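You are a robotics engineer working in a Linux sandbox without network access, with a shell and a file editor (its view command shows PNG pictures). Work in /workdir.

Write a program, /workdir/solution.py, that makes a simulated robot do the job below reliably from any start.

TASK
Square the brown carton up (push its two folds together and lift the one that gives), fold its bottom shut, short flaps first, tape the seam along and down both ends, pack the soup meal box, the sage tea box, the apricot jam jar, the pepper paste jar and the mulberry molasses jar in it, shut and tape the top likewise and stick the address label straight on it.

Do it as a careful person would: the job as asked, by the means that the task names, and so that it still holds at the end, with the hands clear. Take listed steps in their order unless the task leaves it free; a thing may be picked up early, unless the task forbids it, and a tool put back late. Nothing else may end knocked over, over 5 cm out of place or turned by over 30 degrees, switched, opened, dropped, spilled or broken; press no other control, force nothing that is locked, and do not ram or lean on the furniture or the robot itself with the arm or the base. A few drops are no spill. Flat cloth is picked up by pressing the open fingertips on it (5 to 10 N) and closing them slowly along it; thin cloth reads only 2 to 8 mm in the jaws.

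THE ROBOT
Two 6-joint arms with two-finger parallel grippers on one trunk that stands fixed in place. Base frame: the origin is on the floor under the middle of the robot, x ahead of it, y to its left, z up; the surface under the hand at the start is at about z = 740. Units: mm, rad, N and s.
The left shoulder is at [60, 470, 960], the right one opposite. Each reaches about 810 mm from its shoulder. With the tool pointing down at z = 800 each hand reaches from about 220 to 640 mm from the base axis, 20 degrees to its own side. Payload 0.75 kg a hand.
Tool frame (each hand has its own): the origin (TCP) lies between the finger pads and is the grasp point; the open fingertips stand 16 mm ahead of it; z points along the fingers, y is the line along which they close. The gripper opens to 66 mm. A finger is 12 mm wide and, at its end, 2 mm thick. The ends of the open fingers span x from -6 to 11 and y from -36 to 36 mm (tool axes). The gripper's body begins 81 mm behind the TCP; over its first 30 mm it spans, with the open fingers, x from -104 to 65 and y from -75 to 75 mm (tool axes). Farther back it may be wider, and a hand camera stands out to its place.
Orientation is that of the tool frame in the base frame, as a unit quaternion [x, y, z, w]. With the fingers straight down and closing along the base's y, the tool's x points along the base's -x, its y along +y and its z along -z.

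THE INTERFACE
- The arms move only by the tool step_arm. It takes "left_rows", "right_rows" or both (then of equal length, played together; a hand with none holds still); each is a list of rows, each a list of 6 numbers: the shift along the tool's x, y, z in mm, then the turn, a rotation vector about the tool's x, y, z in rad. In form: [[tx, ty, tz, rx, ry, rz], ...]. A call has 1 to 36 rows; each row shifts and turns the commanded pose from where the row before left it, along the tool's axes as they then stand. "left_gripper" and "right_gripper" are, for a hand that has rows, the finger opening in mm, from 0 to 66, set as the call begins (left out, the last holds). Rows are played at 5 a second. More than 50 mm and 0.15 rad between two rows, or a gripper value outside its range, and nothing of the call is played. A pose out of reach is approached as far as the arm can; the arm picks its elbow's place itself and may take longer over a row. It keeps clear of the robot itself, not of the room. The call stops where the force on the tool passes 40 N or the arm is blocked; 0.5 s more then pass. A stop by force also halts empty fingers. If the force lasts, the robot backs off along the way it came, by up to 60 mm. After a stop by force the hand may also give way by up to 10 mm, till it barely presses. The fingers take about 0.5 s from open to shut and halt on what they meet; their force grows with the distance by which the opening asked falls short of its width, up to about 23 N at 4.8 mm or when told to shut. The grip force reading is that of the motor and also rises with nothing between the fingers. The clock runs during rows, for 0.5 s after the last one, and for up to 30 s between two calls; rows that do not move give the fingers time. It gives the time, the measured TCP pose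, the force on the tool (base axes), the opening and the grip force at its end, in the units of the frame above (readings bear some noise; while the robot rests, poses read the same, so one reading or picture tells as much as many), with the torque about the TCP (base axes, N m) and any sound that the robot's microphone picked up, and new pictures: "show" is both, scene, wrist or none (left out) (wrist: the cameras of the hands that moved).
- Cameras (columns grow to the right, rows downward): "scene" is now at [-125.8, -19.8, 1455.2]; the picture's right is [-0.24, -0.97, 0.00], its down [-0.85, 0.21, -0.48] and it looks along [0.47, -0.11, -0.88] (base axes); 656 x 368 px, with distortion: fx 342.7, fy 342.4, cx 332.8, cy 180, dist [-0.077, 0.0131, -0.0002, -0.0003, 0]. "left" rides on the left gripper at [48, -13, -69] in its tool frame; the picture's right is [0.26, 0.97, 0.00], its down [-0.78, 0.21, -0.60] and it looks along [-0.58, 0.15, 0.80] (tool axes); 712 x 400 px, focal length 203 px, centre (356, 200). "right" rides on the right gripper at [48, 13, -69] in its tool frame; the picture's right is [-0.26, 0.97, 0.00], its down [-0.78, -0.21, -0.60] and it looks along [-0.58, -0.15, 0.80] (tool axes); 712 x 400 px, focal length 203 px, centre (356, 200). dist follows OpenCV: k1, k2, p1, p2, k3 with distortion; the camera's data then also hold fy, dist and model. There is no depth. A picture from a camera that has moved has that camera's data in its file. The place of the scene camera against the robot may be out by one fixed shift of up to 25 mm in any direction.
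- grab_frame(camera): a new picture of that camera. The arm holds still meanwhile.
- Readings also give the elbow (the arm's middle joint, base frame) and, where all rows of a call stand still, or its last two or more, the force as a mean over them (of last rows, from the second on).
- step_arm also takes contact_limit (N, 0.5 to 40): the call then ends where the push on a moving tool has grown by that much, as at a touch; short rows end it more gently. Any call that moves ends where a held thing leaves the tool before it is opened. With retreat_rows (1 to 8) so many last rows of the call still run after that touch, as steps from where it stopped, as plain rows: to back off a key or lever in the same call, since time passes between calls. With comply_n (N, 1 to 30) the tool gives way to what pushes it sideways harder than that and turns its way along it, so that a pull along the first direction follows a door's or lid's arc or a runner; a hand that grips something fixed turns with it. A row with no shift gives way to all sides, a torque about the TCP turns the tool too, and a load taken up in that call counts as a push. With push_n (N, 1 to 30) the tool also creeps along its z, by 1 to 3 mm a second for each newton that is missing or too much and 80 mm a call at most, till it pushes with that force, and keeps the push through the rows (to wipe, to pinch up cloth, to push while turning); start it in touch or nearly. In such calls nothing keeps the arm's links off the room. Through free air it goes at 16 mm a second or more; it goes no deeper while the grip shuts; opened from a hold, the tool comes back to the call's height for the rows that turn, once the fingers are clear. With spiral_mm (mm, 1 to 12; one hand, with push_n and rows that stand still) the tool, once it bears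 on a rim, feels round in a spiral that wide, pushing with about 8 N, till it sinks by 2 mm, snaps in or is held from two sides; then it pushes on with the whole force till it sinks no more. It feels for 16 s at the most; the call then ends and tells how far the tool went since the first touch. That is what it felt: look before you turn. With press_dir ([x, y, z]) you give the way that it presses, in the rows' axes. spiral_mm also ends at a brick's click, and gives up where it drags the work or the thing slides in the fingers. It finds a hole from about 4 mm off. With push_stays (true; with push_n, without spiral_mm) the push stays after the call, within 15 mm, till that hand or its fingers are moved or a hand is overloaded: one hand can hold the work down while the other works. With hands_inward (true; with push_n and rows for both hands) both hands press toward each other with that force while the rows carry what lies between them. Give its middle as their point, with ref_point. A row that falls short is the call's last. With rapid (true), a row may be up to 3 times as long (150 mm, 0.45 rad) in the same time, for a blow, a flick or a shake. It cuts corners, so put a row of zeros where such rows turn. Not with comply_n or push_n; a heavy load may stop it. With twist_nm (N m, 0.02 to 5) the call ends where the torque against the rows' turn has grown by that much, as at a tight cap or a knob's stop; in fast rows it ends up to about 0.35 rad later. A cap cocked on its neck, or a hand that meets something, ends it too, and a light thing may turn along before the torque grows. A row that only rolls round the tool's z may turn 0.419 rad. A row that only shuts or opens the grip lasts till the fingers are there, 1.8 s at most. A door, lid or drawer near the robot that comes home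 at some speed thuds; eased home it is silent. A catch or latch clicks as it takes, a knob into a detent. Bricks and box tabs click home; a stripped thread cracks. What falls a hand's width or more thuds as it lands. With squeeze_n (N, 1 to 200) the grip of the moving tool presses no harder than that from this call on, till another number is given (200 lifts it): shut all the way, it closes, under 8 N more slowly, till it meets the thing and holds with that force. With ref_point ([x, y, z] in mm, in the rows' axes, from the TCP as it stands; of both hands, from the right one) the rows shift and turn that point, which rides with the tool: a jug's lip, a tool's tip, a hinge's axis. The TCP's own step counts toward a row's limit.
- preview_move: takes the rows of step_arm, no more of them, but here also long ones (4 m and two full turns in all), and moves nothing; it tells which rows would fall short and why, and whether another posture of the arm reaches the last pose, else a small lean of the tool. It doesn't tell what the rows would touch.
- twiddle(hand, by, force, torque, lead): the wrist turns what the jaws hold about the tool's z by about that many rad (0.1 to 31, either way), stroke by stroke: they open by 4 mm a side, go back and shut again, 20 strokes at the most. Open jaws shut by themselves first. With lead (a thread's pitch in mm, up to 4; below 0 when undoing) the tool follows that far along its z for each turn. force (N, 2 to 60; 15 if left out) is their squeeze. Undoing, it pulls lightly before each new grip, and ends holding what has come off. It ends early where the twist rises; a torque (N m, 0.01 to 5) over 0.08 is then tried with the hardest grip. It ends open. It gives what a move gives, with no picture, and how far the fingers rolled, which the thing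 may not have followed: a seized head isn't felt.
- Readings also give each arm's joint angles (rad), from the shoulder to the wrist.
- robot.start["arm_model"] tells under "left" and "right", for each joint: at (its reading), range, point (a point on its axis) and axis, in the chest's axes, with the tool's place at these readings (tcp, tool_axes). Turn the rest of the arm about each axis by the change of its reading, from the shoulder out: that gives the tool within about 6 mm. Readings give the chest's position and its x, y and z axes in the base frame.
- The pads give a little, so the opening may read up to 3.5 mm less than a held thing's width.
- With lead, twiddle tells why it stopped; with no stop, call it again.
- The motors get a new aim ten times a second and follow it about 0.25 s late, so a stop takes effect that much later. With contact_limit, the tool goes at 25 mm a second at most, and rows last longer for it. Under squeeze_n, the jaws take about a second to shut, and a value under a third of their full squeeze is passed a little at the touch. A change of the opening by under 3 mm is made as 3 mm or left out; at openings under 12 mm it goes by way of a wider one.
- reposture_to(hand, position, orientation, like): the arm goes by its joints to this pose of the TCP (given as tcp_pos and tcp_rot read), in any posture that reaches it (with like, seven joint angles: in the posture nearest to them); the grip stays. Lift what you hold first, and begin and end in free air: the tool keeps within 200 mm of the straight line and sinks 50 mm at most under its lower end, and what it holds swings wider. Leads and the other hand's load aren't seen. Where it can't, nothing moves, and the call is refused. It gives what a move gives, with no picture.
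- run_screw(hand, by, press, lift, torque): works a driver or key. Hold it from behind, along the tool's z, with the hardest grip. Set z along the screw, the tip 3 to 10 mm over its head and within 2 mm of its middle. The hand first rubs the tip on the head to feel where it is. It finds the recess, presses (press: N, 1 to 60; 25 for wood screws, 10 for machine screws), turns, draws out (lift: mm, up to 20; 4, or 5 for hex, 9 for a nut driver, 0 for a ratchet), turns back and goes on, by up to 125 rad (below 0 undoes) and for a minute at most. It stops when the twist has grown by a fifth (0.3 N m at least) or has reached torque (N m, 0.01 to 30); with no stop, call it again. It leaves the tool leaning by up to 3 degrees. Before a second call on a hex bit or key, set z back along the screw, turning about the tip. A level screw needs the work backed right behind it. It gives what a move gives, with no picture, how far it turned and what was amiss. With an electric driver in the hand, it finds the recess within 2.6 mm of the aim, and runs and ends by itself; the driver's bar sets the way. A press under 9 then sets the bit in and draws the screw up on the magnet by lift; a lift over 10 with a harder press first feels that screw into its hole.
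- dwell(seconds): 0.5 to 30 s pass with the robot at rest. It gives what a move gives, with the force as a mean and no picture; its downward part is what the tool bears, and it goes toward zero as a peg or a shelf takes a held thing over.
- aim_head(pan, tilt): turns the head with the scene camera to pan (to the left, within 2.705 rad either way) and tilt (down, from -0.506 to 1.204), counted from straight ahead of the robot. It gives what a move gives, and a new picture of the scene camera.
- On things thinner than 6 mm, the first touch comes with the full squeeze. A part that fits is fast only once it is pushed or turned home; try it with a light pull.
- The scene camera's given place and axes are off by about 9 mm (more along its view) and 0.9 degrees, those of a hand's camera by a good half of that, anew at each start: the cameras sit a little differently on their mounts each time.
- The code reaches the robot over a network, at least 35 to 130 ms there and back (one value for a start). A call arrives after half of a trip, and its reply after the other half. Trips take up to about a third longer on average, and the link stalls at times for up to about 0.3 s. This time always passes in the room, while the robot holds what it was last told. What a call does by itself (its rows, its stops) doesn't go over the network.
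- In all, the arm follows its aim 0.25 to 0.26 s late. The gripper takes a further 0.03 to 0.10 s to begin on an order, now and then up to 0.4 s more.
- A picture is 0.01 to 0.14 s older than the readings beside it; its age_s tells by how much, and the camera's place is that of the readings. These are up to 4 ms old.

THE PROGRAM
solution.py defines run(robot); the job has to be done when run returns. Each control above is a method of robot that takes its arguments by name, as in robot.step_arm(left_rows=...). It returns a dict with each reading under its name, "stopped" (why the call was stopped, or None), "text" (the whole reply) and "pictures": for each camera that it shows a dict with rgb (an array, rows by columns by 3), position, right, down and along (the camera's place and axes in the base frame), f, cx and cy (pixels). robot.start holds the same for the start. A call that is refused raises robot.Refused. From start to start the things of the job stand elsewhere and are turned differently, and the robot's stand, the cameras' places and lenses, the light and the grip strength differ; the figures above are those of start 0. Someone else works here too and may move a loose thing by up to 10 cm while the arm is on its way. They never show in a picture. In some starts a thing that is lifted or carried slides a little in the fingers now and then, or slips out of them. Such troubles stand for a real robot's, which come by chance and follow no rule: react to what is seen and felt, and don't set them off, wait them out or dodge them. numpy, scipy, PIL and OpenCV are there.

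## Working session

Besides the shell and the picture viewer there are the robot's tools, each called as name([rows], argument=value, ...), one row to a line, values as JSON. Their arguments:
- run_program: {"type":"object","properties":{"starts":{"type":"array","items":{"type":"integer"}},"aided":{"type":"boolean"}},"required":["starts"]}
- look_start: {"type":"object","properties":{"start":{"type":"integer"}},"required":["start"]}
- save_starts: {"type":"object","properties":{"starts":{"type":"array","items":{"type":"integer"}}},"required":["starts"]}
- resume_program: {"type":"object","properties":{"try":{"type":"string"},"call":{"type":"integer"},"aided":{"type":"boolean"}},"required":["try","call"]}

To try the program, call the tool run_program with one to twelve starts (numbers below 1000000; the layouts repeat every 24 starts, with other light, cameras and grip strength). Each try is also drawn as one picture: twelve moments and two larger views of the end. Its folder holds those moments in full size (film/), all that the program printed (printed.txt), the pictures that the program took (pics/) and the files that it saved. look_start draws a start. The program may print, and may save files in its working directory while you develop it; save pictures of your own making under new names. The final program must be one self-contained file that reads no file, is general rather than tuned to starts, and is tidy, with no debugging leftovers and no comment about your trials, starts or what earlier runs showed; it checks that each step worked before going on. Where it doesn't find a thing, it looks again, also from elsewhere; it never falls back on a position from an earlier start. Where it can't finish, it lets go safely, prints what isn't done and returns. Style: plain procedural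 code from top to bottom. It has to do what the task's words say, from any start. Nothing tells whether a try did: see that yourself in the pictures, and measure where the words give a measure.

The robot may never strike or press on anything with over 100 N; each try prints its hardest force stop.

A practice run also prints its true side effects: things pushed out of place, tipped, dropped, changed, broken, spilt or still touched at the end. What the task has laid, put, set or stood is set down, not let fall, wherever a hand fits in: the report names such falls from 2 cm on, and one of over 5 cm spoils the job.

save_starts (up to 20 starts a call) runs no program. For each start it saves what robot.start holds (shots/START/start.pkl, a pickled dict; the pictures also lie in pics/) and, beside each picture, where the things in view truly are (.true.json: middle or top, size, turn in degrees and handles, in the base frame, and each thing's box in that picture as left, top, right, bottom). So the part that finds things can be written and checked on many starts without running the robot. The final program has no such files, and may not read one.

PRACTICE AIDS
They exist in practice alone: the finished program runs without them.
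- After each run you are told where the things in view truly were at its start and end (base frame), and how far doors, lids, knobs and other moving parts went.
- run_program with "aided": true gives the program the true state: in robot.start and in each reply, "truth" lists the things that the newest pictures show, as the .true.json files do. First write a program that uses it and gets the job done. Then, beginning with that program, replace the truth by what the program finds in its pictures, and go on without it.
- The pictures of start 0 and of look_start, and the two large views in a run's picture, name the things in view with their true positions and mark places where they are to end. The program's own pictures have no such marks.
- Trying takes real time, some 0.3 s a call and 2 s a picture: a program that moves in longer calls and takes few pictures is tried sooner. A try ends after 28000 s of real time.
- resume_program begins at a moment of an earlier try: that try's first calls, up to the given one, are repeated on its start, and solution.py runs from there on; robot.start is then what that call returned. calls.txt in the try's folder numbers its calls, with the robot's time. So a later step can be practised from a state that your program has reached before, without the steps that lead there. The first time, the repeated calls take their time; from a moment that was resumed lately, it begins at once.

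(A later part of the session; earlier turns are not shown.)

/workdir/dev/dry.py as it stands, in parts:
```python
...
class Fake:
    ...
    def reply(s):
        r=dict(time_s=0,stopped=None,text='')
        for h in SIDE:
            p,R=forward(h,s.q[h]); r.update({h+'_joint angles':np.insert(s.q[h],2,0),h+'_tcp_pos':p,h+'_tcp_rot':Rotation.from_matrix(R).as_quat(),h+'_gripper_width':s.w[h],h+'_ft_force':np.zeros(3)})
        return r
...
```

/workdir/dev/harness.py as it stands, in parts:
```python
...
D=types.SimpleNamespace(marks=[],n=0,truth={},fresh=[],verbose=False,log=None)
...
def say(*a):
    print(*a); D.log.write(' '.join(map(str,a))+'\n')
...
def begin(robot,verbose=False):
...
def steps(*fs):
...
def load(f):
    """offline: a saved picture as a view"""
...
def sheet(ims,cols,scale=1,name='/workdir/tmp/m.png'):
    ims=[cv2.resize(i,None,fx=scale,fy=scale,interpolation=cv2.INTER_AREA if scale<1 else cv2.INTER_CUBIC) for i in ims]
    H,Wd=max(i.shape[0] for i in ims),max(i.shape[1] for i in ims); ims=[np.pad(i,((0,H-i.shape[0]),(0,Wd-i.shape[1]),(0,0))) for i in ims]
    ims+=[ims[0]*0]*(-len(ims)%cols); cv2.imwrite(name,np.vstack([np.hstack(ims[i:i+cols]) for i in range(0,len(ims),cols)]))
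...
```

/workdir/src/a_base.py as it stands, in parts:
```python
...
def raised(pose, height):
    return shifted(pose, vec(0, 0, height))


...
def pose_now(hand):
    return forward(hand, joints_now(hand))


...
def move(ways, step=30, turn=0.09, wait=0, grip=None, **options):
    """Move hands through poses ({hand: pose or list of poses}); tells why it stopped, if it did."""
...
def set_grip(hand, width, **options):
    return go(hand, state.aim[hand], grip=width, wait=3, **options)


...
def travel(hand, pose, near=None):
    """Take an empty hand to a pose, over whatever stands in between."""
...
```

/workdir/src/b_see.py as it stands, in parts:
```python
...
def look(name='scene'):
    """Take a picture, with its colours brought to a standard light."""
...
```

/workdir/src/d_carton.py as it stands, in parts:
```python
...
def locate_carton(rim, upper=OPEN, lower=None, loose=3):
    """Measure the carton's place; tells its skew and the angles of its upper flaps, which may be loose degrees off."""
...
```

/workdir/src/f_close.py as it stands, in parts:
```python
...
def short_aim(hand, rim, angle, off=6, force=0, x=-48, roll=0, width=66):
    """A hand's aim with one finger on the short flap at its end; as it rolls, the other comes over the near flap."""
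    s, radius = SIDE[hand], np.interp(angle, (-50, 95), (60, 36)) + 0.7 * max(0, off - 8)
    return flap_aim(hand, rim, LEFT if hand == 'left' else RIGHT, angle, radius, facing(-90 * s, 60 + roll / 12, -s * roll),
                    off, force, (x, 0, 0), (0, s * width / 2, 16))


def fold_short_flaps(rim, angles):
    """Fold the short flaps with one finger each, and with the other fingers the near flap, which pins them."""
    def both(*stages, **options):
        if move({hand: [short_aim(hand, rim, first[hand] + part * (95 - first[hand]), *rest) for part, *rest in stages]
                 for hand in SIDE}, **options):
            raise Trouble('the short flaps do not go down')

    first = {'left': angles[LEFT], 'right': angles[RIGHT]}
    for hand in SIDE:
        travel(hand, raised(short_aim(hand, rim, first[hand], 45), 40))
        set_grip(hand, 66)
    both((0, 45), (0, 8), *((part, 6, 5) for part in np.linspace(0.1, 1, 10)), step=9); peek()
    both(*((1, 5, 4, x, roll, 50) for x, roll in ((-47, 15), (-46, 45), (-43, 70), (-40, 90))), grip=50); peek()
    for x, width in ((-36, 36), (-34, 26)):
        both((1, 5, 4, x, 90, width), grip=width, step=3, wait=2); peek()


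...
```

```bash
cd /workdir && cat src/d_carton.py && cat dev/harness.py && cat lg ck
```

```text
# ---------------------------------------------------------------- seeing the open carton

BOTTOM_RIM, TOP_RIM = TABLE + 177, TABLE + 101  # the long flaps' hinges when that end is up
OPEN, SHUT = vec(0, 0, 0, 0), vec(90, 90, 90, 90)  # angles of the near, left, far and right flap
LYING = None


def carton_faces(rim, upper, lower, skew):
    """The standing carton with these flap angles at its ends or, with no rim, the carton on its side."""
    ring = np.array([(x * cos(skew), y + x * sin(skew), 0) for x, y in ((-78, -113), (-78, 113), (78, 113), (78, -113))])
    faces = []
    for k, (a, b) in enumerate(zip(ring, np.roll(ring, -1, 0))):
        along, hinge = unit(b - a), vec(0, 0, 47 if k % 2 else 50.5)
        faces.append((a - hinge, b - hinge, b + hinge, a + hinge))
        for sign, angle in ((1, upper[k]), (-1, lower[k])):
            flap = 77 * (sin(angle) * np.cross(along, vec(0, 0, 1)) + vec(0, 0, sign * cos(angle)))
            c, d = a + 4 * along + sign * hinge, b - 4 * along + sign * hinge
            faces.append((c, d, d + flap, c + flap))
    if rim is LYING:
        return np.array(faces) @ rot_y(-90).T + vec(0, 78 * sin(skew), TABLE + 78.5 * cos(skew))
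    return np.array(faces) + vec(0, 0, rim - 50.5)


def match_carton(view, faces, guess):
    """Roughly where near guess these faces best cover cardboard and leave the table free."""
    rgb = view.shot.rgb
    worth = np.float32(shows(rgb, CARD) | shows(rgb, TAPE)) - np.float32(shows(rgb, GREEN))
    middle, best = vec(*guess[:2], faces[..., 2].mean()), (-np.inf, guess)
    for turn in range(-30, 31, 10):
        cover = np.float32(silhouette(view, placed(faces, *guess[:2], guess[2] + turn)))
        score = cv2.matchTemplate(np.pad(worth, 70), cover, cv2.TM_CCORR) / np.sqrt(cover.sum()) - 0.05 * abs(turn)
        shift = vec(*np.unravel_index(score.argmax(), score.shape))[::-1] - 70
        if score.max() > best[0]:
            best = score.max(), vec(*on_level(view, project(view, middle) + shift, middle[2])[:2], guess[2] + turn)
    return best[1]


def note_carton(top, spread=0):
    state.things['carton'] = block(state.carton, state.carton[2], (80 + spread, 115 + spread), top)


def locate_carton(rim, upper=OPEN, lower=None, loose=3):
    """Measure the carton's place; tells its skew and the angles of its upper flaps, which may be loose degrees off."""
    lower = (SHUT if rim == TOP_RIM else OPEN) if lower is None else lower
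    for view in views_from_elsewhere():
        guess = match_carton(view, carton_faces(rim, upper, lower, 0), state.carton)
        figures, share = fit(lambda f: [(view, placed(carton_faces(rim, f[4:], lower, f[3]), *f[:3]), CARD)],
                             (*guess, 0, *upper), (15, 15, 8, 15 if rim is LYING else 3, *[loose] * 4), (16, 9, 5, 3))
        note('      share %.2f' % share)
        if share > (0.5 if view.shot.name == 'scene' else 0.75):
            state.carton = figures[:3]
            faces = carton_faces(rim, figures[4:], lower, figures[3]).reshape(-1, 3)
            low, high = faces.min(0), faces.max(0)
            state.things['carton'] = block(placed((low + high) / 2, *state.carton), figures[2], (high - low)[:2] / 2, high[2])
            return figures[3], figures[4:]
    raise Trouble('the carton is not as it should be')
"""development only: loads src/*.py as one module, logs, checkpoints"""
import sys,glob,os,pickle,json,types,time,traceback,re
import numpy as np, cv2
np.set_printoptions(precision=1,suppress=True,linewidth=220)
def build():
    s=''.join(open(f).read() for f in sorted(glob.glob('/workdir/src/*.py')))
    return re.sub(r'(?m)^ *note\(.*\n','',s.replace('; peek()',''))
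m=types.ModuleType('main'); sys.modules['main']=m
for f in sorted(glob.glob('/workdir/src/*.py')): exec(compile(open(f).read(),f,'exec'),m.__dict__)
from main import *
D=types.SimpleNamespace(marks=[],n=0,truth={},fresh=[],verbose=False,log=None)
def T(n): return D.truth[n]
def C(n): return vec(*D.truth[n]['centre'])
def tsum():
    out=[]
    for t in D.fresh:
        n=t['name'].replace('brown carton','C')
        if 'moves' in t:
            if abs(t['now'])>1.5: out.append(n[2:].replace('bottom flap','B').replace('top flap','T').replace(' ','').replace('wall','W').replace('front','f').replace('back','b').replace('left','l').replace('right','r')+'%d'%t['now'])
        elif n=='C': out.append('C%s y%d t%d'%([int(x) for x in t['centre']],t['yaw'],t['tilt']))
    return ' '.join(sorted(out))
def say(*a):
    print(*a); D.log.write(' '.join(map(str,a))+'\n')
def note(*a): D.log.write(' '.join(map(str,a))+'\n')
class Proxy:
    def __init__(s,r): s.r=r; s.start=r.start; s.Refused=r.Refused
    def __getattr__(s,name):
        def f(**k):
            who=[x.name for x in traceback.extract_stack()[:-1] if '/src/' in x.filename and x.name not in('call','move','go','<lambda>')]
            D.n+=1
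            try: r=getattr(s.r,name)(**k)
            except s.r.Refused as e: D.n-=1; note('#%d REFUSED'%D.n,who,str(e)[:200]); raise
            if r.get('truth') is not None and r.get('pictures'):
                D.fresh=r['truth']; D.truth.update({t['name']:t for t in r['truth']})
            rd=r if 'time_s' in r else state.reply
            for c,p in (r.get('pictures') or {}).items():
                cv2.imwrite(f'im/{D.n:03d}{c[0]}.png',p['rgb'][:,:,::-1])
                pickle.dump(dict(data={a:b for a,b in p.items() if a!='rgb'},read={a:b for a,b in rd.items() if a not in('pictures','truth','arm_model')},truth=r.get('truth'),known=dict(D.truth),errors=state.errors,things=state.things,gains=state.gains),open(f'im/{D.n:03d}{c[0]}.pkl','wb'))
            line='#%d %s'%(D.n,'.'.join(who[-2:]) or name)
            for h in SIDE:
                if h+'_rows' in k or k.get('hand')==h:
                    p=forward(h,np.delete(rd[h+'_joint angles'],2)+state.errors[h][:6])[0]
                    line+=' %s%s F%s w%.0f'%(h[0],p.round().astype(int),np.round(rd[h+'_ft_force']).astype(int),rd[h+'_gripper_width'])
            line+=''.join(' '+l for l in r['text'].split('\n') if l.startswith('heard'))
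            if r.get('stopped'): line+=' STOP '+str(r['stopped'])[:70]
            if r.get('pictures'): line+=' '+tsum()
            odd=r.get('stopped') and 'as much as was asked' not in r['text']
            (say if odd or (D.verbose and name!='dwell') else note)(line)
            return r
        return f
def checkpoint(name):
    d={k:v for k,v in vars(state).items() if k not in('robot','reply')}
    pickle.dump(dict(state=d,n=D.n,truth=D.truth,t=state.reply['time_s'],q=np.r_[joint_readings('left'),joint_readings('right')]),open('st/%04d.pkl'%D.n,'wb'))
    note('== %s: call %d'%(name,D.n)); D.marks.append('%s %d'%(name,D.n))
def START(robot): return os.path.basename(os.getcwd()).split('_')[-1]
def begin(robot,verbose=False):
    os.makedirs('im',exist_ok=True); os.makedirs('st',exist_ok=True); D.log=open('log.txt','w',buffering=1); D.verbose=verbose
    m.start_up(Proxy(robot)); D.n=0
    D.truth={t['name']:t for t in robot.start.get('truth') or []}
    if robot.start['time_s']>0:
        q=np.r_[joint_readings('left'),joint_readings('right')]
        for f in sorted(glob.glob('/workdir/runs/*/st/*.pkl'),reverse=True):
            if int(f.split('/')[3][:3])<79: continue
            s=pickle.load(open(f,'rb'))
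            if abs(s['t']-robot.start['time_s'])<1.6 and np.abs(s['q']-q).max()<0.06 and s.get('start',START(robot))==START(robot):
                vars(state).update(s['state']); D.n=s['n']; D.truth=s['truth']
                L=[l.split() for l in open(f.split('/st/')[0]+'/calls.txt') if l[0].isdigit()]
                D.n=int(min(L,key=lambda l:abs(float(l[1])-robot.start['time_s'])+0.001*abs(int(l[0])-s['n']))[0]); return
        raise SystemExit('no checkpoint %s %s %s'%(robot.start['time_s'],q.round(2).tolist(),os.getcwd()))
def steps(*fs):
    for f in fs:
        f,*a=f if isinstance(f,tuple) else (f,)
        t=time.process_time()
        try: f(*a)
        except Exception as e:
            say('FAILED',f.__name__,repr(e),[(x.name,x.lineno) for x in traceback.extract_tb(e.__traceback__)][1:]); checkpoint('failed'); look(); return False
        checkpoint(f.__name__)
    return True
def away():
    state.robot.r.aim_head(pan=2.6,tilt=-0.4)
def load(f):
    """offline: a saved picture as a view"""
    d=pickle.load(open(f[:-4]+'.pkl','rb')); name={'s':'scene','l':'left','r':'right'}[f[-5]]
    class R:
        def grab_frame(s,camera): return dict(d['read'],pictures={name:dict(d['data'],rgb=cv2.imread(f)[:,:,::-1])})
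        def dwell(s,**k): return d['read']
    state.sounds=''; state.robot=R(); state.reply=d['read']; state.errors=d['errors']; state.things=d['things']; D.truth=d['known']; D.fresh=d['truth'] or []
    if d.get('gains'): state.gains=dict(d['gains'])
    elif getattr(D,'dir',None)!=os.path.dirname(f): state.gains={}
    D.dir=os.path.dirname(f)
    return look(name)
def bgr(v): return np.uint8(np.clip(v.shot.rgb[:,:,::-1],0,255)).copy()
def sheet(ims,cols,scale=1,name='/workdir/tmp/m.png'):
    ims=[cv2.resize(i,None,fx=scale,fy=scale,interpolation=cv2.INTER_AREA if scale<1 else cv2.INTER_CUBIC) for i in ims]
    H,Wd=max(i.shape[0] for i in ims),max(i.shape[1] for i in ims); ims=[np.pad(i,((0,H-i.shape[0]),(0,Wd-i.shape[1]),(0,0))) for i in ims]
    ims+=[ims[0]*0]*(-len(ims)%cols); cv2.imwrite(name,np.vstack([np.hstack(ims[i:i+cols]) for i in range(0,len(ims),cols)]))
def dots(im,v,P,col=(0,255,255),s=1):
    for u in project(v,np.reshape(P,(-1,3)))*s:
        if 0<=u[0]<im.shape[1] and 0<=u[1]<im.shape[0]: im[int(u[1]),int(u[0])]=col
def pics(run,pat='*'): return sorted(glob.glob('/workdir/runs/%s/im/%s.png'%(run,pat)))
def terr():
    """errors of the noted places against the truth"""
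    out=[]
    for n,p in state.places.items():
        k={'flat carton':'brown carton','tape gun':'red tape gun','label':'address label'}.get(n,n)
        if k not in D.truth: continue
        t=T(k); c=vec(*(t['handles'][0] if 'gun' in k else t['centre'])); e=p[:2]-c[:2]
        a=wrap(p[2]-t['yaw']-(90 if n in('flat carton','label') else 0),180)
        out.append('%s(%.0f,%.0f%s)'%(n[:4],*e,'' if 'jar' in n else ',%.0f'%a))
    return ' '.join(out)

_move=m.move
def _logged(ways,*a,**k):
    r=_move(ways,*a,**k)
    note('      lag',*[(pose_now(h)[0]-state.aim[h][0]).round().astype(int) for h in ways])
    if getattr(D,'trace',None): D.trace(ways)
    return r
m.move=move=_logged

def cerr():
    """the noted carton place against the truth"""
    F={t['name'][13:]:t for t in D.fresh if t['name'].startswith('brown carton ')}
    if 'inside' in F and D.truth['brown carton'] in D.fresh:
        t=D.truth['brown carton']; c=vec(*(F['inside']['top'] if t['tilt']>45 else t['centre']))
        return 'cerr %s'%np.round([*(state.carton[:2]-c[:2]),wrap(state.carton[2]-t['yaw']-90,180)],1)
    return 'cerr ?'
_locate=m.locate_carton
def _loc(*a,**k):
    r=_locate(*a,**k); note('      carton',state.carton.round(),'skew %.0f'%r[0],r[1].round(),cerr()); return r
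m.locate_carton=locate_carton=_loc

def gun_truth():
    """gun frame at the handle's middle, in the tool, from the truth"""
    t=T('red tape gun'); p,R=pose_now('right')
    hc=R.T@(vec(*t['handles'][0])-p); d=unit(R.T@(vec(*t['centre'])-vec(*t['handles'][0])))
    y=vec(0,1,0); z=unit(np.cross(d,y)); n=np.cross(z,d); a=np.arctan2(17,90.7)
    x=d*np.cos(a)-n*np.sin(a); G=np.column_stack([x,np.cross(z,x),z])
    return hc,G
def gun_say():
    if not any(t['name']=='red tape gun' for t in D.fresh): return 'no gun'
    h,G=gun_truth(); return 'gun %s pitch %.1f give %.1f roller %s'%(h.round(1),np.degrees(np.arctan2(G[0,0],G[2,0])),np.degrees(np.arcsin(G[1,0])),(h+G@ROLLER).round())

def gun_trace(rim):
    def f(ways):
        if len(ways)<2: return
        heard=[l for l in state.reply['text'].split('\n') if l.startswith('heard')]; w=opening('right'); rp=state.reply
        look()
        out='#%d T%.2f L%.0f %s'%(D.n,rp['right_ft_torque'][0],rp['left_ft_force'][2],' '.join(heard))
        if any(t['name']=='red tape gun' for t in D.fresh):
            h,G=gun_truth(); p,R=pose_now('right'); Z=rot_z(state.carton[2]); o=Z.T@(p+R@(h+G@ROLLER)-vec(*state.carton[:2],rim)); a=(Z.T@R@G)[:,0]
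            out+=' u%.0f z%.0f x%.0f lean%.0f give%.0f pitch%.0f'%(-o[1],o[2],o[0],np.degrees(np.arctan2(a[1],-a[2])),-np.degrees(np.arcsin(G[1,0])),np.degrees(np.arctan2(G[0,0],G[2,0])))
        say(out,' '.join(tsum().split()[:4]) if 'C[' in tsum() else '')
    D.trace=f

m.note=note
m.peek=lambda: look() if D.truth and getattr(D,'peek',True) else None
def FROM(name='get_ready',to=None):
    J=[tuple(j[1:]) for j in m.JOB]; names=[f[0].__name__+''.join('_%s'%str(a)[:4] for a in f[1:2]) for f in J]
    return J[names.index(name):names.index(to)+1 if to else None]
#!/bin/bash
# lg run [from-mark [to-mark]]: part of a run's log, lags joined to their lines
f=$(ls -d /workdir/runs/$1*|head -1)/log.txt
if [ -z "$2" ]; then cat $f; else sed -n "/== $2/,/== ${3:-zzzz}/p" $f; fi | sed -z 's/\n      lag/ lag/g; s/  */ /g; s/\[ /[/g; s/STOP stopped in row/STOP/g; s/ (\(left\|right\) hand): the force on the tool changed by as[a-z ]*/ touch /g; s/\n#[0-9]* [a-z_.<>]*look C/ => C/g' | grep -v "look$\|travel.swing\|set_grip\|settle" | sed 's/^\(#[0-9]*\) [a-z_]*\./\1 /' | sed "s/ [blr]W[0-9]*//g" | cut -c1-${W:-190}
#!/usr/bin/env python3
import sys,glob,pickle,re
for d in sorted(glob.glob('/workdir/runs/%s*'%sys.argv[1])):
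    L=[l.split() for l in open(d+'/calls.txt') if l[0].isdigit()]; out=[]
    for name,n in re.findall(r'== (\w+): call (\d+)',open(d+'/log.txt').read()):
        t=pickle.load(open(d+'/st/%04d.pkl'%int(n),'rb'))['t']
        out.append('%s %s'%(name,min(L,key=lambda l:abs(float(l[1])-t))[0]))
    print(d[-12:],' | '.join(out))
```

```bash
cd /workdir && ls runs | tail -12; for d in runs/126*; do echo == $d; sed -n '/== square_up/,$p' $d/log.txt | sed -z 's/\n      lag/ lag/g; s/  */ /g; s/\[ /[/g' | grep -v "travel.swing\|set_grip\|settle" | cut -c1-230 | sed -n '/== stand_bottom_up/,$p' | head -14; done
```

```text
119_start4
120_start1
121_start0
122_start1
123_start0
124_start1
125_start0
126_start1
126_start2
126_start3
126_start4
127_start1
== runs/126_start1
== stand_bottom_up: call 165
#166 views_from_elsewhere.look C[275, -173, 866] y-91 t90 bB-2 rW84
 share 0.90
 carton [348. -177. -1.] skew -3 [-0. 4. -2. -3.] cerr [-3.8 -3.1 -0.2]
#171 fold_short_flaps.both l[299 -73 934] F[-2 18 18] w66 r[286 -270 944] F[2 -5 29] w66 lag [30 9 23] [24 -3 24]
#172 fold_short_flaps.look C[281, -174, 865] y-85 t90 bB-31 bW110 fB-6 fT-11 lB22 lW69 rB60
#173 fold_short_flaps.both l[308 -91 931] F[0 -2 0] w50 r[323 -258 971] F[2 0 2] w51 STOP stopped in row 18 (right hand): the arm was blocked; the commanded pos lag [0 0 0] [0 0 0]
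FAILED fold_shut Trouble('the short flaps do not go down') [('fold_shut', 103), ('fold_short_flaps', 58), ('both', 51)]
== failed: call 173
#174 look C[331, -194, 892] y-106 t99 bB-13 bT-2 bW88 fB3 lB8 lW91 rB88
== runs/126_start2
== stand_bottom_up: call 148
#149 views_from_elsewhere.look C[307, -170, 866] y-89 t90 bB-2 rW84
 share 0.83
 carton [378. -180. 1.] skew -5 [-0. -3. -1. -0.] cerr [-6.5 -10.7 0. ]
#154 fold_short_flaps.both l[298 -87 913] F[0 -1 2] w66 r[308 -270 942] F[-1 -2 28] w66 lag [4 1 2] [13 2 22]
#155 fold_short_flaps.look C[311, -172, 866] y-70 t90 bB-8 bT1 bW139 fB-6 fT-7 lW40 rB13
#156 fold_short_flaps.both l[350 -82 912] F[-5 15 -5] w55 r[365 -271 975] F[4 -7 31] w46 lag [14 15 -21] [28 -9 35]
#157 fold_short_flaps.look C[328, -176, 888] y-95 t122 bB-35 bW148 fB-11 lT-56 lW31 rB32 rW31
#158 fold_short_flaps.both l[343 -91 922] F[0 3 2] w35 r[357 -273 942] F[5 -3 5] w36 lag [4 3 -5] [16 -8 9]
#159 fold_short_flaps.look C[294, -168, 914] y-98 t166 bB-20 bW148 fB-4 lT-24 lW31 rB23 rW31
#160 fold_short_flaps.both l[342 -90 920] F[0 1 2] w28 r[354 -274 933] F[3 0 2] w26 lag [1 2 -2] [11 -7 4]
#161 fold_short_flaps.look C[294, -166, 906] y-98 t162 bB-20 bW158 fB-5 lT-24 lW21 rB21 rW21
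#162 fold_shut.leave_short_flap r[353 -272 940] F[5 -7 -8] w41 lag [8 -9 -2]
#163 fold_shut.leave_short_flap r[344 -320 957] F[0 0 1] w40 STOP stopped in row 7 (left hand): the held thing left the tool; the comman
== runs/126_start3
== runs/126_start4
== stand_bottom_up: call 144
#145 views_from_elsewhere.look C[270, -176, 866] y-90 t90 bB-2 rW83
 share 0.86
 carton [348. -182. 0.] skew -5 [2. 3. -3. -2.] cerr [0.8 -6.2 0. ]
#150 fold_short_flaps.both l[294 -85 946] F[-2 14 22] w66 r[286 -275 943] F[0 -10 33] w66 lag [28 4 35] [22 -2 24]
#151 fold_short_flaps.look C[275, -183, 865] y-84 t90 bB-27 bW106 fB-8 fT-10 lB33 lW74 rB62
#152 fold_short_flaps.both l[305 -99 931] F[2 -3 0] w50 r[323 -263 968] F[4 -1 1] w49 STOP stopped in row 18 (right hand): the arm was blocked (hand on something lag [0 0 0] [0 0 0]
FAILED fold_shut Trouble('the short flaps do not go down') [('fold_shut', 103), ('fold_short_flaps', 58), ('both', 51)]
== failed: call 152
#153 look C[327, -205, 892] y-108 t100 bB-10 bW87 fB4 lB27 lW92 rB91
```

```bash
cd /workdir && for d in runs/12[0-7]* runs/11[0-9]* runs/10*; do grep -H "views_from_elsewhere.look\|#.* look C" $d/log.txt | grep -o "^runs/[0-9]*_start[0-9]*\|#[0-9]*\| t[0-9]*\|[lr]W[0-9]*" | tr '\n' ' ' | sed 's/runs\/[0-9]*_start[0-9]* //2g' | cut -c1-200; echo; done 2>/dev/null | grep W | head -40; sed -n '/== clear_goods/,/== stand_bottom_up/p' runs/126_start1/log.txt | grep "C\[" | cut -c1-200
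```

```text
runs/120_start1 #160  t90 rW85 #180  t90 #199  t90 #201  t90 rW88 #203  t90 rW88 #205  t90 #207 #208  t90 #211 #212  t90 lW88 #215 #216  t90 rW88 #218  t90 rW88 
runs/121_start0 #506  t90 rW89 #519  t90 rW89 #538  t90 #550  t90 lW89 
runs/122_start1 #160  t90 rW85 #201  t90 rW90 #203  t90 rW90 #205  t90 rW90 
runs/123_start0 #506  t90 rW89 #519  t90 rW89 #560  t90 rW89 #575  t90 rW89 #580  t90 lW89 rW89 
runs/124_start1 #160  t90 rW85 #195  t90 
runs/125_start0 #609  t90 rW89 
runs/126_start1 #4  t0 #50  t0 #114  t0 #130  t0 #153  t0 #166  t90 rW84 #174  t99 lW91 
runs/126_start2 #4  t0 #50  t0 #95  t0 #113  t0 #136  t0 #149  t90 rW84 #187  t167 rW52 #189  t167 rW52 #191  t167 rW52 #193  t167 rW52 #195 #196  t167 rW52 #199 #200  t167 lW52 rW52 #203 #204  t167 r
runs/126_start3 #4 #49 #100  t0 #110  t0 #120  t0 #130  t0 #140  t0 #148  t0 lW2 
runs/126_start4 #4 #49  t0 #95  t0 #111  t0 #132  t0 #145  t90 rW83 #153  t100 lW92 
runs/127_start1 #166  t90 rW83 #173  t90 lW83 rW83 #175  t90 lW83 rW83 #177  t90 lW83 rW83 #179  t90 lW83 rW83 #181  t90 lW83 rW83 #183  t90 lW83 rW83 #185  t90 lW83 #187  t90 lW83 #189  t90 lW84 
runs/111_start0 #373  t90 #394  t90 #414  t90 #433  t90 #456  t90 #478  t90 #498  t90 #505  t90 rW89 #506  t90 rW89 #518  t90 rW89 #536  t90 #552  t90 #553  t90 
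runs/113_start0 #567  t90 rW89 #572  t90 lW89 rW89 
runs/114_start0 #612  t90 rW89 #620  t90 lW89 #624  t90 lW89 
runs/115_start0 #626  t90 rW89 #658  t90 lW89 rW89 
runs/117_start0 #626  t90 rW89 #627  t90 rW89 #703  t90 rW89 
runs/118_start1 #4  t0 #50  t0 #116  t0 #125  t0 #126  t0 #147  t0 #160  t90 rW85 #178  t90 #185  t90 lW89 
runs/118_start2 #4  t0 #49  t0 #274  t0 lW2 
runs/118_start3 #4 #49 #102  t0 #112  t0 #113  t0 #136  t0 #138  t0 #140  t0 #142  t0 #144 #145  t0 #148 #149  t0 lW2 #152 #153  t0 rW2 #160  t0 lW2 rW2 
runs/118_start4 #4  t0 #49  t0 #93  t0 #102  t0 #111  t0 #121  t0 #130  t0 #139  t0 #147  t0 lW2 
runs/119_start4 #94  t0 #112 #133  t0 #146  t90 rW83 #165  t90 #178  t90 
runs/100_start0 #248  t90 rW88 #264  t90 rW88 #265  t90 rW88 #281  t90 rW89 #296  t90 rW89 #301  t90 lW90 #351  t90 rW90 
runs/101_start0 #296  t90 rW89 #301  t90 lW90 #342  t90 rW90 
runs/102_start0 #342  t90 rW89 #359  t180 rW89 #372  t90 #395  t90 
runs/103_start0 #415  t90 #434  t90 #453  t90 #473  t90 #496  t90 #503  t90 rW89 
runs/104_start0 #504  t90 rW89 #520  t90 rW89 #539  t90 rW89 #542  t90 lW89 rW89 
runs/105_start0 #504  t90 rW89 #516  t90 rW89 #522  t90 lW89 rW89 
runs/106_start0 #504  t90 rW89 #516  t90 rW89 #534  t90 rW89 #541  t90 lW89 rW89 
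runs/107_start0 #504  t90 rW89 #516  t90 rW89 #534  t90 rW89 #550  t90 rW89 
runs/108_start0 #564  t90 rW89 #569  t90 lW89 rW89 #612  t90 rW89 
runs/109_start0 #554  t90 lW89 rW89 #557  t90 lW89 rW89 #561  t90 lW89 rW89 #565  t90 lW89 rW89 #569  t90 lW89 rW89 #575  t90 lW89 rW89 #581  t90 lW89 rW89 #584  t90 lW89 rW89 #587  t90 lW89 rW89 
#114 views_from_elsewhere.look C[395, -125, 742] y-90 t0
#130 views_from_elsewhere.look C[327, -109, 742] y-88 t0 bW178
#144 square_up.look C[332, -139, 743] y-87 t0 bW141 lW38
#153 views_from_elsewhere.look C[333, -167, 742] y-88 t0 bW89
#158 stand_up.look C[327, -165, 744] y-89 t2 bB-17 bW91 fT2 lW88
#160 stand_up.look C[272, -171, 918] y-90 t89 bB-6 bW95 lW84 rW84
#162 stand_up.look C[275, -173, 868] y-91 t89 bB-2 bW95 lW84 rW84
```

```bash
cd /workdir && cat runs/127_start1/log.txt | sed -z 's/\n      lag/ lag/g; s/  */ /g; s/\[ /[/g' | grep -v "travel.swing\|set_grip\|settle" | cut -c1-200; cat runs/127_start1/printed.txt | head -30; python3 - <<'E'
import pickle,glob
f=sorted(glob.glob('/workdir/runs/127_start1/im/*.pkl'))[0]
d=pickle.load(open(f,'rb'))
for t in d['known'].values():
    if 'carton' in t['name']: print({k:v for k,v in t.items() if k not in('box',)})
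E
```

```text
#166 views_from_elsewhere.look C[274, -172, 866] y-90 t90 bB-2 rW83
 share 0.91
 carton [348. -176. -1.] skew -3 [3. 4. -1. -3.] cerr [-3.3 -3. -1. ]
#171 step_arm l[270 -41 973] F[-2 5 1] w66 r[264 -308 973] F[0 -1 4] w66 lag [1 0 -1] [0 0 0]
#172 step_arm l[270 -42 972] F[-3 6 0] w66 r[264 -306 971] F[2 -1 -1] w66 lag [1 1 -1] [0 1 -2]
#173 look C[274, -172, 866] y-90 t90 bB-2 bW96 lW83 rW83
0 [array([1, 1, -1]), array([0, 1, -2])] rightB-0.0 leftB0.0 frontB0.6 leftW83.7 rightW83.7 backB-2.4 leftT0.0 backW96.3
#174 step_arm l[266 -48 972] F[-3 8 0] w66 r[263 -299 972] F[1 -3 2] w66 lag [4 4 -2] [1 -1 -2]
#175 look C[274, -170, 866] y-91 t90 bB-2 bW96 lB3 lW83 rB4 rW83
5 [array([4, 4, -2]), array([1, -1, -2])] rightB4.1 leftB3.9 frontB0.6 rightW83.3 leftW83.3 backB-2.4 leftT0.0 backW96.7
#176 step_arm l[268 -51 971] F[-2 8 0] w66 r[263 -296 971] F[0 -5 2] w66 lag [6 4 -1] [1 -2 -1]
#177 look C[274, -170, 866] y-91 t90 bB-2 bW96 lB7 lW83 rB7 rW83
10 [array([6, 4, -1]), array([1, -2, -1])] leftB7.1 rightB7.2 frontB0.6 leftW83.3 rightW83.3 backB-2.4 leftT0.0 backW96.7
#178 step_arm l[270 -54 968] F[-2 10 2] w66 r[264 -292 970] F[-1 -5 2] w66 lag [8 6 -1] [2 -2 0]
#179 look C[274, -170, 866] y-91 t90 bB-2 bW96 lB10 lW83 rB11 rW83
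16 [array([8, 6, -1]), array([2, -2, 0])] leftB10.4 rightB11.8 frontB0.6 leftW83.3 rightW83.3 backB-2.4 leftT0.0 backW96.7
#180 step_arm l[274 -58 964] F[-2 11 3] w66 r[265 -288 967] F[0 -5 4] w66 lag [12 7 -2] [3 -4 -1]
#181 look C[274, -170, 866] y-91 t90 bB-2 bW96 lB14 lW83 rB16 rW83
23 [array([12, 7, -2]), array([3, -4, -1])] leftB14.9 rightB16.9 frontB0.6 leftW83.3 rightW83.3 backB-2.4 leftT0.0 backW96.7
#182 step_arm l[277 -62 962] F[-2 11 2] w66 r[263 -283 964] F[-1 -5 5] w66 lag [15 7 1] [2 -3 0]
#183 look C[274, -170, 866] y-91 t90 bB-2 bW96 lB20 lW83 rB23 rW83
30 [array([15, 7, 1]), array([2, -3, 0])] leftB20.2 rightB23.3 frontB0.2 leftW83.3 rightW83.3 backB-2.4 leftT0.0 backW96.7
#184 step_arm l[278 -69 958] F[-1 12 5] w66 r[266 -277 960] F[0 -6 7] w66 lag [16 6 4] [4 -3 3]
#185 look C[274, -170, 866] y-91 t90 bB-2 bW96 lB29 lW83 rB32
40 [array([16, 6, 4]), array([4, -3, 3])] leftB29.9 rightB32.5 frontB-1.0 leftW83.3 backB-2.4 leftT0.0 backW96.7 frontT0.9
#186 step_arm l[277 -74 953] F[-1 12 8] w66 r[266 -271 955] F[1 -4 8] w66 lag [15 4 7] [5 -1 4]
#187 look C[275, -170, 866] y-91 t90 bB-3 bW96 fB-2 lB41 lW83 rB45
50 [array([15, 4, 7]), array([5, -1, 4])] leftB41.2 rightB45.4 frontB-2.7 leftW83.3 backB-3.5 leftT0.0 backW96.7 frontT0.6
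#188 step_arm l[279 -80 948] F[-2 11 10] w66 r[267 -265 947] F[1 -4 11] w66 lag [15 2 14] [6 1 6]
#189 look C[275, -171, 866] y-91 t90 bB-6 bW96 fB-4 lB54 lW84 rB61
65 [array([15, 2, 14]), array([6, 1, 6])] leftB54.3 rightB61.3 frontB-4.4 leftW84.0 backB-6.4 leftT0.0 backW96.0 frontT0.5
== probe: call 189
0 [array([ 1,  1, -1]), array([ 0,  1, -2])] rightB-0.0 leftB0.0 frontB0.6 leftW83.7 rightW83.7 backB-2.4 leftT0.0 backW96.3
5 [array([ 4,  4, -2]), array([ 1, -1, -2])] rightB4.1 leftB3.9 frontB0.6 rightW83.3 leftW83.3 backB-2.4 leftT0.0 backW96.7
10 [array([ 6,  4, -1]), array([ 1, -2, -1])] leftB7.1 rightB7.2 frontB0.6 leftW83.3 rightW83.3 backB-2.4 leftT0.0 backW96.7
16 [array([ 8,  6, -1]), array([ 2, -2,  0])] leftB10.4 rightB11.8 frontB0.6 leftW83.3 rightW83.3 backB-2.4 leftT0.0 backW96.7
23 [array([12,  7, -2]), array([ 3, -4, -1])] leftB14.9 rightB16.9 frontB0.6 leftW83.3 rightW83.3 backB-2.4 leftT0.0 backW96.7
30 [array([15,  7,  1]), array([ 2, -3,  0])] leftB20.2 rightB23.3 frontB0.2 leftW83.3 rightW83.3 backB-2.4 leftT0.0 backW96.7
40 [array([16,  6,  4]), array([ 4, -3,  3])] leftB29.9 rightB32.5 frontB-1.0 leftW83.3 backB-2.4 leftT0.0 backW96.7 frontT0.9
50 [array([15,  4,  7]), array([ 5, -1,  4])] leftB41.2 rightB45.4 frontB-2.7 leftW83.3 backB-3.5 leftT0.0 backW96.7 frontT0.6
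65 [array([15,  2, 14]), array([6, 1, 6])] leftB54.3 rightB61.3 frontB-4.4 leftW84.0 backB-6.4 leftT0.0 backW96.0 frontT0.5
{'name': 'brown carton', 'centre': [274.0, -172.0, 866.0], 'size': [220.0, 101.0, 4.0], 'yaw': -90.0, 'tilt': 90, 'foot_top_z': [816.0, 917.0]}
{'name': 'brown carton inside', 'top': [351.0, -173.0, 911.0], 'size': [208.0, 138.0], 'yaw': -90.0}
{'name': 'brown carton left wall', 'centre': [353.0, -69.0, 868.0], 'moves': 'turns', 'axis': [-0.02, 0.01, 1.0], 'pivot': [427.0, -79.0, 869.0], 'now': 84.3, 'shut_open': [90.0, 0.0]}
{'name': 'brown carton left bottom flap', 'centre': [351.0, -68.0, 953.0], 'handles': [[375.0, -70.0, 983.0]], 'moves': 'turns', 'axis': [0.99, -0.11, 0.02], 'pivot': [352.0, -69.0, 915.0], 'now': 0.0, 'shut_open': [90.0, 0.0]}
{'name': 'brown carton left top flap', 'centre': [412.0, -53.0, 817.0], 'handles': [[442.0, -52.0, 816.0]], 'moves': 'turns', 'axis': [-0.04, 0.02, -1.0], 'pivot': [374.0, -54.0, 819.0], 'now': 0.0, 'shut_open': [90.0, 0.0]}
{'name': 'brown carton front bottom flap', 'centre': [274.0, -172.0, 955.0], 'handles': [[275.0, -137.0, 985.0]], 'moves': 'turns', 'axis': [0.0, 1.0, 0.0], 'pivot': [274.0, -172.0, 917.0], 'now': 0.6, 'shut_open': [90.0, 0.0]}
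{'name': 'brown carton front top flap', 'centre': [415.0, -163.0, 742.0], 'handles': [[445.0, -163.0, 742.0]], 'moves': 'turns', 'axis': [0.02, -1.0, 0.0], 'pivot': [377.0, -164.0, 742.0], 'now': 2.4, 'shut_open': [90.0, 0.0]}
{'name': 'brown carton back wall', 'centre': [427.0, -189.0, 871.0], 'moves': 'turns', 'axis': [-0.02, 0.01, 1.0], 'pivot': [424.0, -299.0, 872.0], 'now': 95.7, 'shut_open': [90.0, 0.0]}
{'name': 'brown carton back bottom flap', 'centre': [428.0, -189.0, 955.0], 'handles': [[429.0, -225.0, 985.0]], 'moves': 'turns', 'axis': [0.0, -1.0, 0.0], 'pivot': [427.0, -189.0, 917.0], 'now': -2.4, 'shut_open': [90.0, 0.0]}
{'name': 'brown carton back top flap', 'centre': [429.0, -191.0, 782.0], 'handles': [[429.0, -191.0, 752.0]], 'moves': 'turns', 'axis': [0.01, 1.0, -0.01], 'pivot': [428.0, -190.0, 820.0], 'now': 0.0, 'shut_open': [90.0, 0.0]}
{'name': 'brown carton right top flap', 'centre': [480.0, -310.0, 744.0], 'handles': [[510.0, -310.0, 744.0]], 'moves': 'turns', 'axis': [0.0, -1.0, 0.03], 'pivot': [442.0, -310.0, 744.0], 'now': -0.0, 'shut_open': [90.0, 0.0]}
{'name': 'brown carton right bottom flap', 'centre': [349.0, -293.0, 951.0], 'handles': [[326.0, -290.0, 981.0]], 'moves': 'turns', 'axis': [-0.99, 0.11, 0.0], 'pivot': [349.0, -293.0, 913.0], 'now': -0.0, 'shut_open': [90.0, 0.0]}
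{'name': 'brown carton right wall', 'centre': [350.0, -293.0, 866.0], 'moves': 'turns', 'axis': [0.0, 0.0, 1.0], 'pivot': [275.0, -282.0, 866.0], 'now': 83.7, 'shut_open': [90.0, 0.0]}
```

```bash
cd /workdir && cat tmp/v.py; sed -z 's/\n      lag/ lag/g; s/  */ /g; s/\[ /[/g' runs/124_start1/log.txt | grep -v "travel.swing\|set_grip\|settle" | head -8 | cut -c1-200; python3 - <<'E'
import sys; sys.path.insert(0,'/workdir/dev')
from harness import *
ims=[cv2.imread(f)[90:330,200:480] for f in ('runs/126_start1/im/166s.png','runs/126_start1/im/172s.png','runs/126_start2/im/155s.png','runs/126_start4/im/151s.png','runs/127_start1/im/185s.png','runs/127_start1/im/189s.png')]
sheet(ims,3,1.8)
E
```

```text
import sys; sys.path.insert(0,'/workdir/dev')
from harness import *
# v.py run cols scale x0 x1 y0 y1 n n n
a=sys.argv; cols,sc=int(a[2]),float(a[3]); x0,x1,y0,y1=map(int,a[4:8]); ims=[]
for n in a[8:]:
    k=int(n.rstrip('slr')); f=min(pics(a[1]+'*','*'+('s' if n.isdigit() else n[-1])),key=lambda f:abs(int(os.path.basename(f)[:-5])-k)); n=os.path.basename(f)[:-4]; im=cv2.imread(f)
    im=im[y0:y1,x0:x1].copy() if f[-5]=='s' else cv2.resize(im,(x1-x0,y1-y0),interpolation=cv2.INTER_AREA)
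    cv2.putText(im,n,(2,10),0,0.35,(255,255,255)); ims.append(im)
sheet(ims,cols,sc)
#160 views_from_elsewhere.look C[274, -176, 866] y-91 t90 bB-2 rW85
 share 0.87
 carton [348. -179. -1.] skew -3 [-2. -0. -2. -3.] cerr [-2.5 -3.4 0.3]
#165 fold_short_flaps.both l[272 -87 923] F[1 -2 7] w66 r[264 -268 924] F[1 2 7] w66 lag [5 -2 11] [1 1 5]
#166 fold_short_flaps.look C[273, -176, 866] y-91 t90 bB-5 bW92 fT1 lB107 lW87 rB100
#167 fold_short_flaps.both l[308 -99 946] F[-3 6 7] w49 r[305 -259 945] F[-4 0 5] w49 lag [0 -3 13] [1 2 5]
#168 fold_short_flaps.look C[274, -177, 866] y-91 t90 bB-5 bW92 fB41 lB89 lW87 rB89
#169 fold_short_flaps.both l[309 -97 941] F[1 -4 6] w35 r[309 -260 941] F[-6 0 9] w36 lag [-3 -4 14] [0 4 7]
```

View /workdir/tmp/m.png

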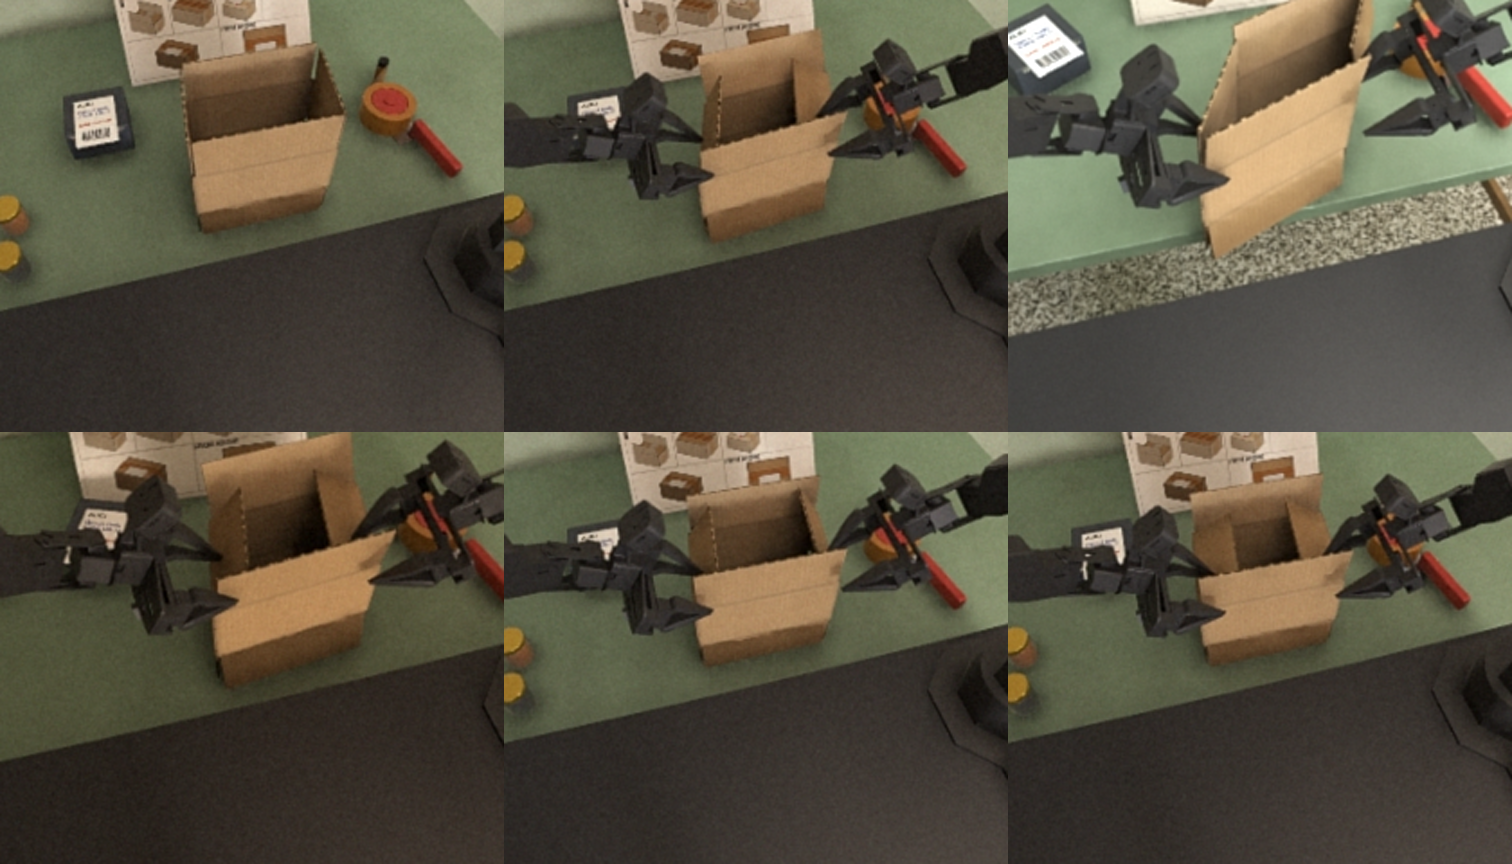

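```bash
cd /workdir && cat > solution.py <<'E'
import sys; sys.path.insert(0,'/workdir/dev')
from harness import *
def probe():
    rim=BOTTOM_RIM
    _, angles = locate_carton(rim, OPEN, loose=6)
    first = {'left': 4, 'right': -3}
    def both(*stages, **options):
        return move({hand: [short_aim(hand, rim, first[hand] + part * (95 - first[hand]), *rest) for part, *rest in stages] for hand in SIDE}, **options)
    for hand in SIDE:
        travel(hand, raised(short_aim(hand, rim, first[hand], 45), 40))
        set_grip(hand, 66)
    def tell():
        look(); say([pose_now(h)[0].round() for h in SIDE],[np.round(state.reply[h+'_ft_force']) for h in SIDE],' '.join(t['name'][13:].replace(' bottom flap','B').replace(' wall','W')+'%.1f'%t['now'] for t in D.fresh if 'moves' in t and 'top' not in t['name']))
    both((0, 45), (0, 8), *((part, 6, 5) for part in (0.1,0.2,0.3)), step=9); tell(); look('left'); look('right')
    both(*((part, 6, 5) for part in (0.4,0.5)), step=9); tell()
    both(*((part, 6, 5) for part in (0.6,0.7,0.8)), step=9); tell()
def run(robot):
    begin(robot); steps(probe)
E
```

```text
(no output)
```

resume_program(try="126_start1", call=165, aided=true)

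```text
start 1: the program ran to its end; ended at 306 s after 15 calls; force stops 0; side effects: pc carton left bottom is still touched; pc carton front bottom is still touched; pc carton right bottom is still touched; picture: runs/128_start1/film.png
truly, at the start (base frame, mm): brown carton middle [395.0, -125.0, 742.0], turned -90.0 degrees; soup meal box middle [389.0, 46.0, 754.0], turned 100.0 degrees; brown carton inside top [350.0, -125.0, 818.0], turned -90.0 degrees; sage tea box middle [405.0, 160.0, 753.0], turned -90.0 degrees; apricot jam jar middle [375.0, 254.0, 770.0], turned 74.0 degrees; pepper paste jar middle [564.0, -27.0, 770.0], turned -94.0 degrees; mulberry molasses jar middle [284.0, 251.0, 770.0], turned -175.0 degrees; address label middle [520.0, 85.0, 815.0], turned -90.0 degrees; brown carton left wall middle [395.0, -90.0, 748.0], turned to 2.0 degrees (shut 90.0, open 0.0); brown carton left bottom flap middle [310.0, -90.0, 748.0], turned to 0.0 degrees (shut 90.0, open 0.0); brown carton left top flap middle [480.0, -90.0, 748.0], turned to 0.0 degrees (shut 90.0, open 0.0); brown carton front bottom flap middle [306.0, -125.0, 742.0], turned to 0.0 degrees (shut 90.0, open 0.0); brown carton front top flap middle [484.0, -125.0, 742.0], turned to 0.0 degrees (shut 90.0, open 0.0); brown carton back wall middle [395.0, -275.0, 751.0], turned to 178.0 degrees (shut 90.0, open 0.0); brown carton back bottom flap middle [306.0, -275.0, 751.0], turned to 0.0 degrees (shut 90.0, open 0.0); brown carton back top flap middle [484.0, -275.0, 751.0], turned to 0.0 degrees (shut 90.0, open 0.0)
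truly, at the end (base frame, mm): brown carton middle [276.0, -170.0, 866.0], turned -71.0 degrees; soup meal box middle [586.0, 432.0, 754.0], turned 90.0 degrees; brown carton inside top [348.0, -145.0, 911.0], turned -71.0 degrees; sage tea box middle [487.0, 434.0, 753.0], turned -90.0 degrees; apricot jam jar middle [375.0, 254.0, 770.0], turned 74.0 degrees; pepper paste jar middle [387.0, 435.0, 770.0], turned -124.0 degrees; mulberry molasses jar middle [284.0, 251.0, 770.0], turned -175.0 degrees; address label middle [520.0, 85.0, 815.0], turned -90.0 degrees; brown carton left bottom flap middle [309.0, -99.0, 951.0], turned to 4.1 degrees (shut 90.0, open 0.0); brown carton left wall middle [310.0, -97.0, 866.0], turned to 44.7 degrees (shut 90.0, open 0.0); brown carton front bottom flap middle [273.0, -171.0, 955.0], turned to -4.7 degrees (shut 90.0, open 0.0); brown carton right bottom flap middle [384.0, -299.0, 950.0], turned to 15.8 degrees (shut 90.0, open 0.0); brown carton right wall middle [380.0, -309.0, 866.0], turned to 44.7 degrees (shut 90.0, open 0.0); brown carton back bottom flap middle [420.0, -233.0, 955.0], turned to -10.0 degrees (shut 90.0, open 0.0); brown carton back wall middle [414.0, -235.0, 866.0], turned to 135.3 degrees (shut 90.0, open 0.0); brown carton front top flap middle [272.0, -171.0, 777.0], turned to -6.6 degrees (shut 90.0, open 0.0)
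truly, parts that move: brown carton left wall turns from 90 (shut) to 0 (open) degrees: 2 at the start, 2 to 83.7 on the way, 44.7 at the end; brown carton left bottom flap turns from 90 (shut) to 0 (open) degrees: 0 at the start, 0 to 15.2 on the way, 4.1 at the end; brown carton left top flap turns from 90 (shut) to 0 (open) degrees: 0 at the start, 0 to 0 on the way, 0 at the end; brown carton front bottom flap turns from 90 (shut) to 0 (open) degrees: 0 at the start, -4.7 to 0.6 on the way, -4.7 at the end; brown carton front top flap turns from 90 (shut) to 0 (open) degrees: 0 at the start, -6.6 to 1.4 on the way, -6.6 at the end; brown carton back wall turns from 90 (shut) to 0 (open) degrees: 178 at the start, 96.3 to 178 on the way, 135.3 at the end; brown carton back bottom flap turns from 90 (shut) to 0 (open) degrees: 0 at the start, -10 to 0 on the way, -10 at the end; brown carton back top flap turns from 90 (shut) to 0 (open) degrees: 0 at the start, -0.1 to 0 on the way, -0.1 at the end
[array([275., -62., 960.]), array([ 264., -285.,  965.])] [array([-2., 12.,  2.]), array([ 1., -5.,  5.])] leftB13.5 rightB23.7 leftW77.0 frontB-0.6 rightW77.0 backB-3.1 backW103.0
[array([266., -75., 945.]), array([ 265., -272.,  957.])] [array([-4., 10.,  2.]), array([ 1., -5.,  9.])] leftB5.7 leftW52.7 frontB-1.7 rightB14.8 rightW52.7 backB-7.3 backW127.3
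[array([271., -80., 926.]), array([ 273., -263.,  947.])] [array([-0.,  6.,  5.]), array([-0., -8., 21.])] leftB4.2 leftW44.7 frontB-4.7 rightB15.8 rightW44.7 backB-10.0 backW135.3
```

```bash
cd /workdir && python3 - <<'E'
import re
p='src/f_close.py'; s=open(p).read()
s=s.replace("s, radius = SIDE[hand], np.interp(angle, (-50, 95), (60, 36)) + 0.7 * max(0, off - 8)","s, radius = SIDE[hand], np.interp(angle, (-50, 0, 50, 95), (60, 66, 66, 36)) + 0.3 * max(0, off - 8)")
s=s.replace("both((0, 45), (0, 8), *((part, 6, 5) for part in np.linspace(0.1, 1, 10)), step=9); peek()","both((0, 45), (0, 8), *((part, 6, min(5, 7 * part)) for part in np.linspace(0.1, 1, 10)), step=9); peek()")
open(p,'w').write(s)
E
cat > solution.py <<'E'
import sys; sys.path.insert(0,'/workdir/dev')
from harness import *
def probe():
    rim=BOTTOM_RIM
    _, angles = locate_carton(rim, OPEN, loose=6)
    first = {'left': angles[1], 'right': angles[3]}
    def both(*stages, **options):
        return move({hand: [short_aim(hand, rim, first[hand] + part * (95 - first[hand]), *rest) for part, *rest in stages] for hand in SIDE}, **options)
    for hand in SIDE:
        travel(hand, raised(short_aim(hand, rim, first[hand], 45), 40))
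        set_grip(hand, 66)
    def tell():
        look(); say([pose_now(h)[0].round() for h in SIDE],[np.round(state.reply[h+'_ft_force']) for h in SIDE],' '.join(t['name'][13:].replace(' bottom flap','B').replace(' wall','W')+'%.1f'%t['now'] for t in D.fresh if 'moves' in t and 'top' not in t['name']))
    P=lambda *ps:[(part, 6, min(5,7*part)) for part in ps]
    both((0, 45), (0, 8), *P(0.1,0.2,0.3), step=9); tell()
    both(*P(0.4,0.5), step=9); tell()
    both(*P(0.6,0.7,0.8), step=9); tell()
    both(*P(0.9,1), step=9); tell()
def run(robot):
    begin(robot); steps(probe)
E
```

```text
(no output)
```

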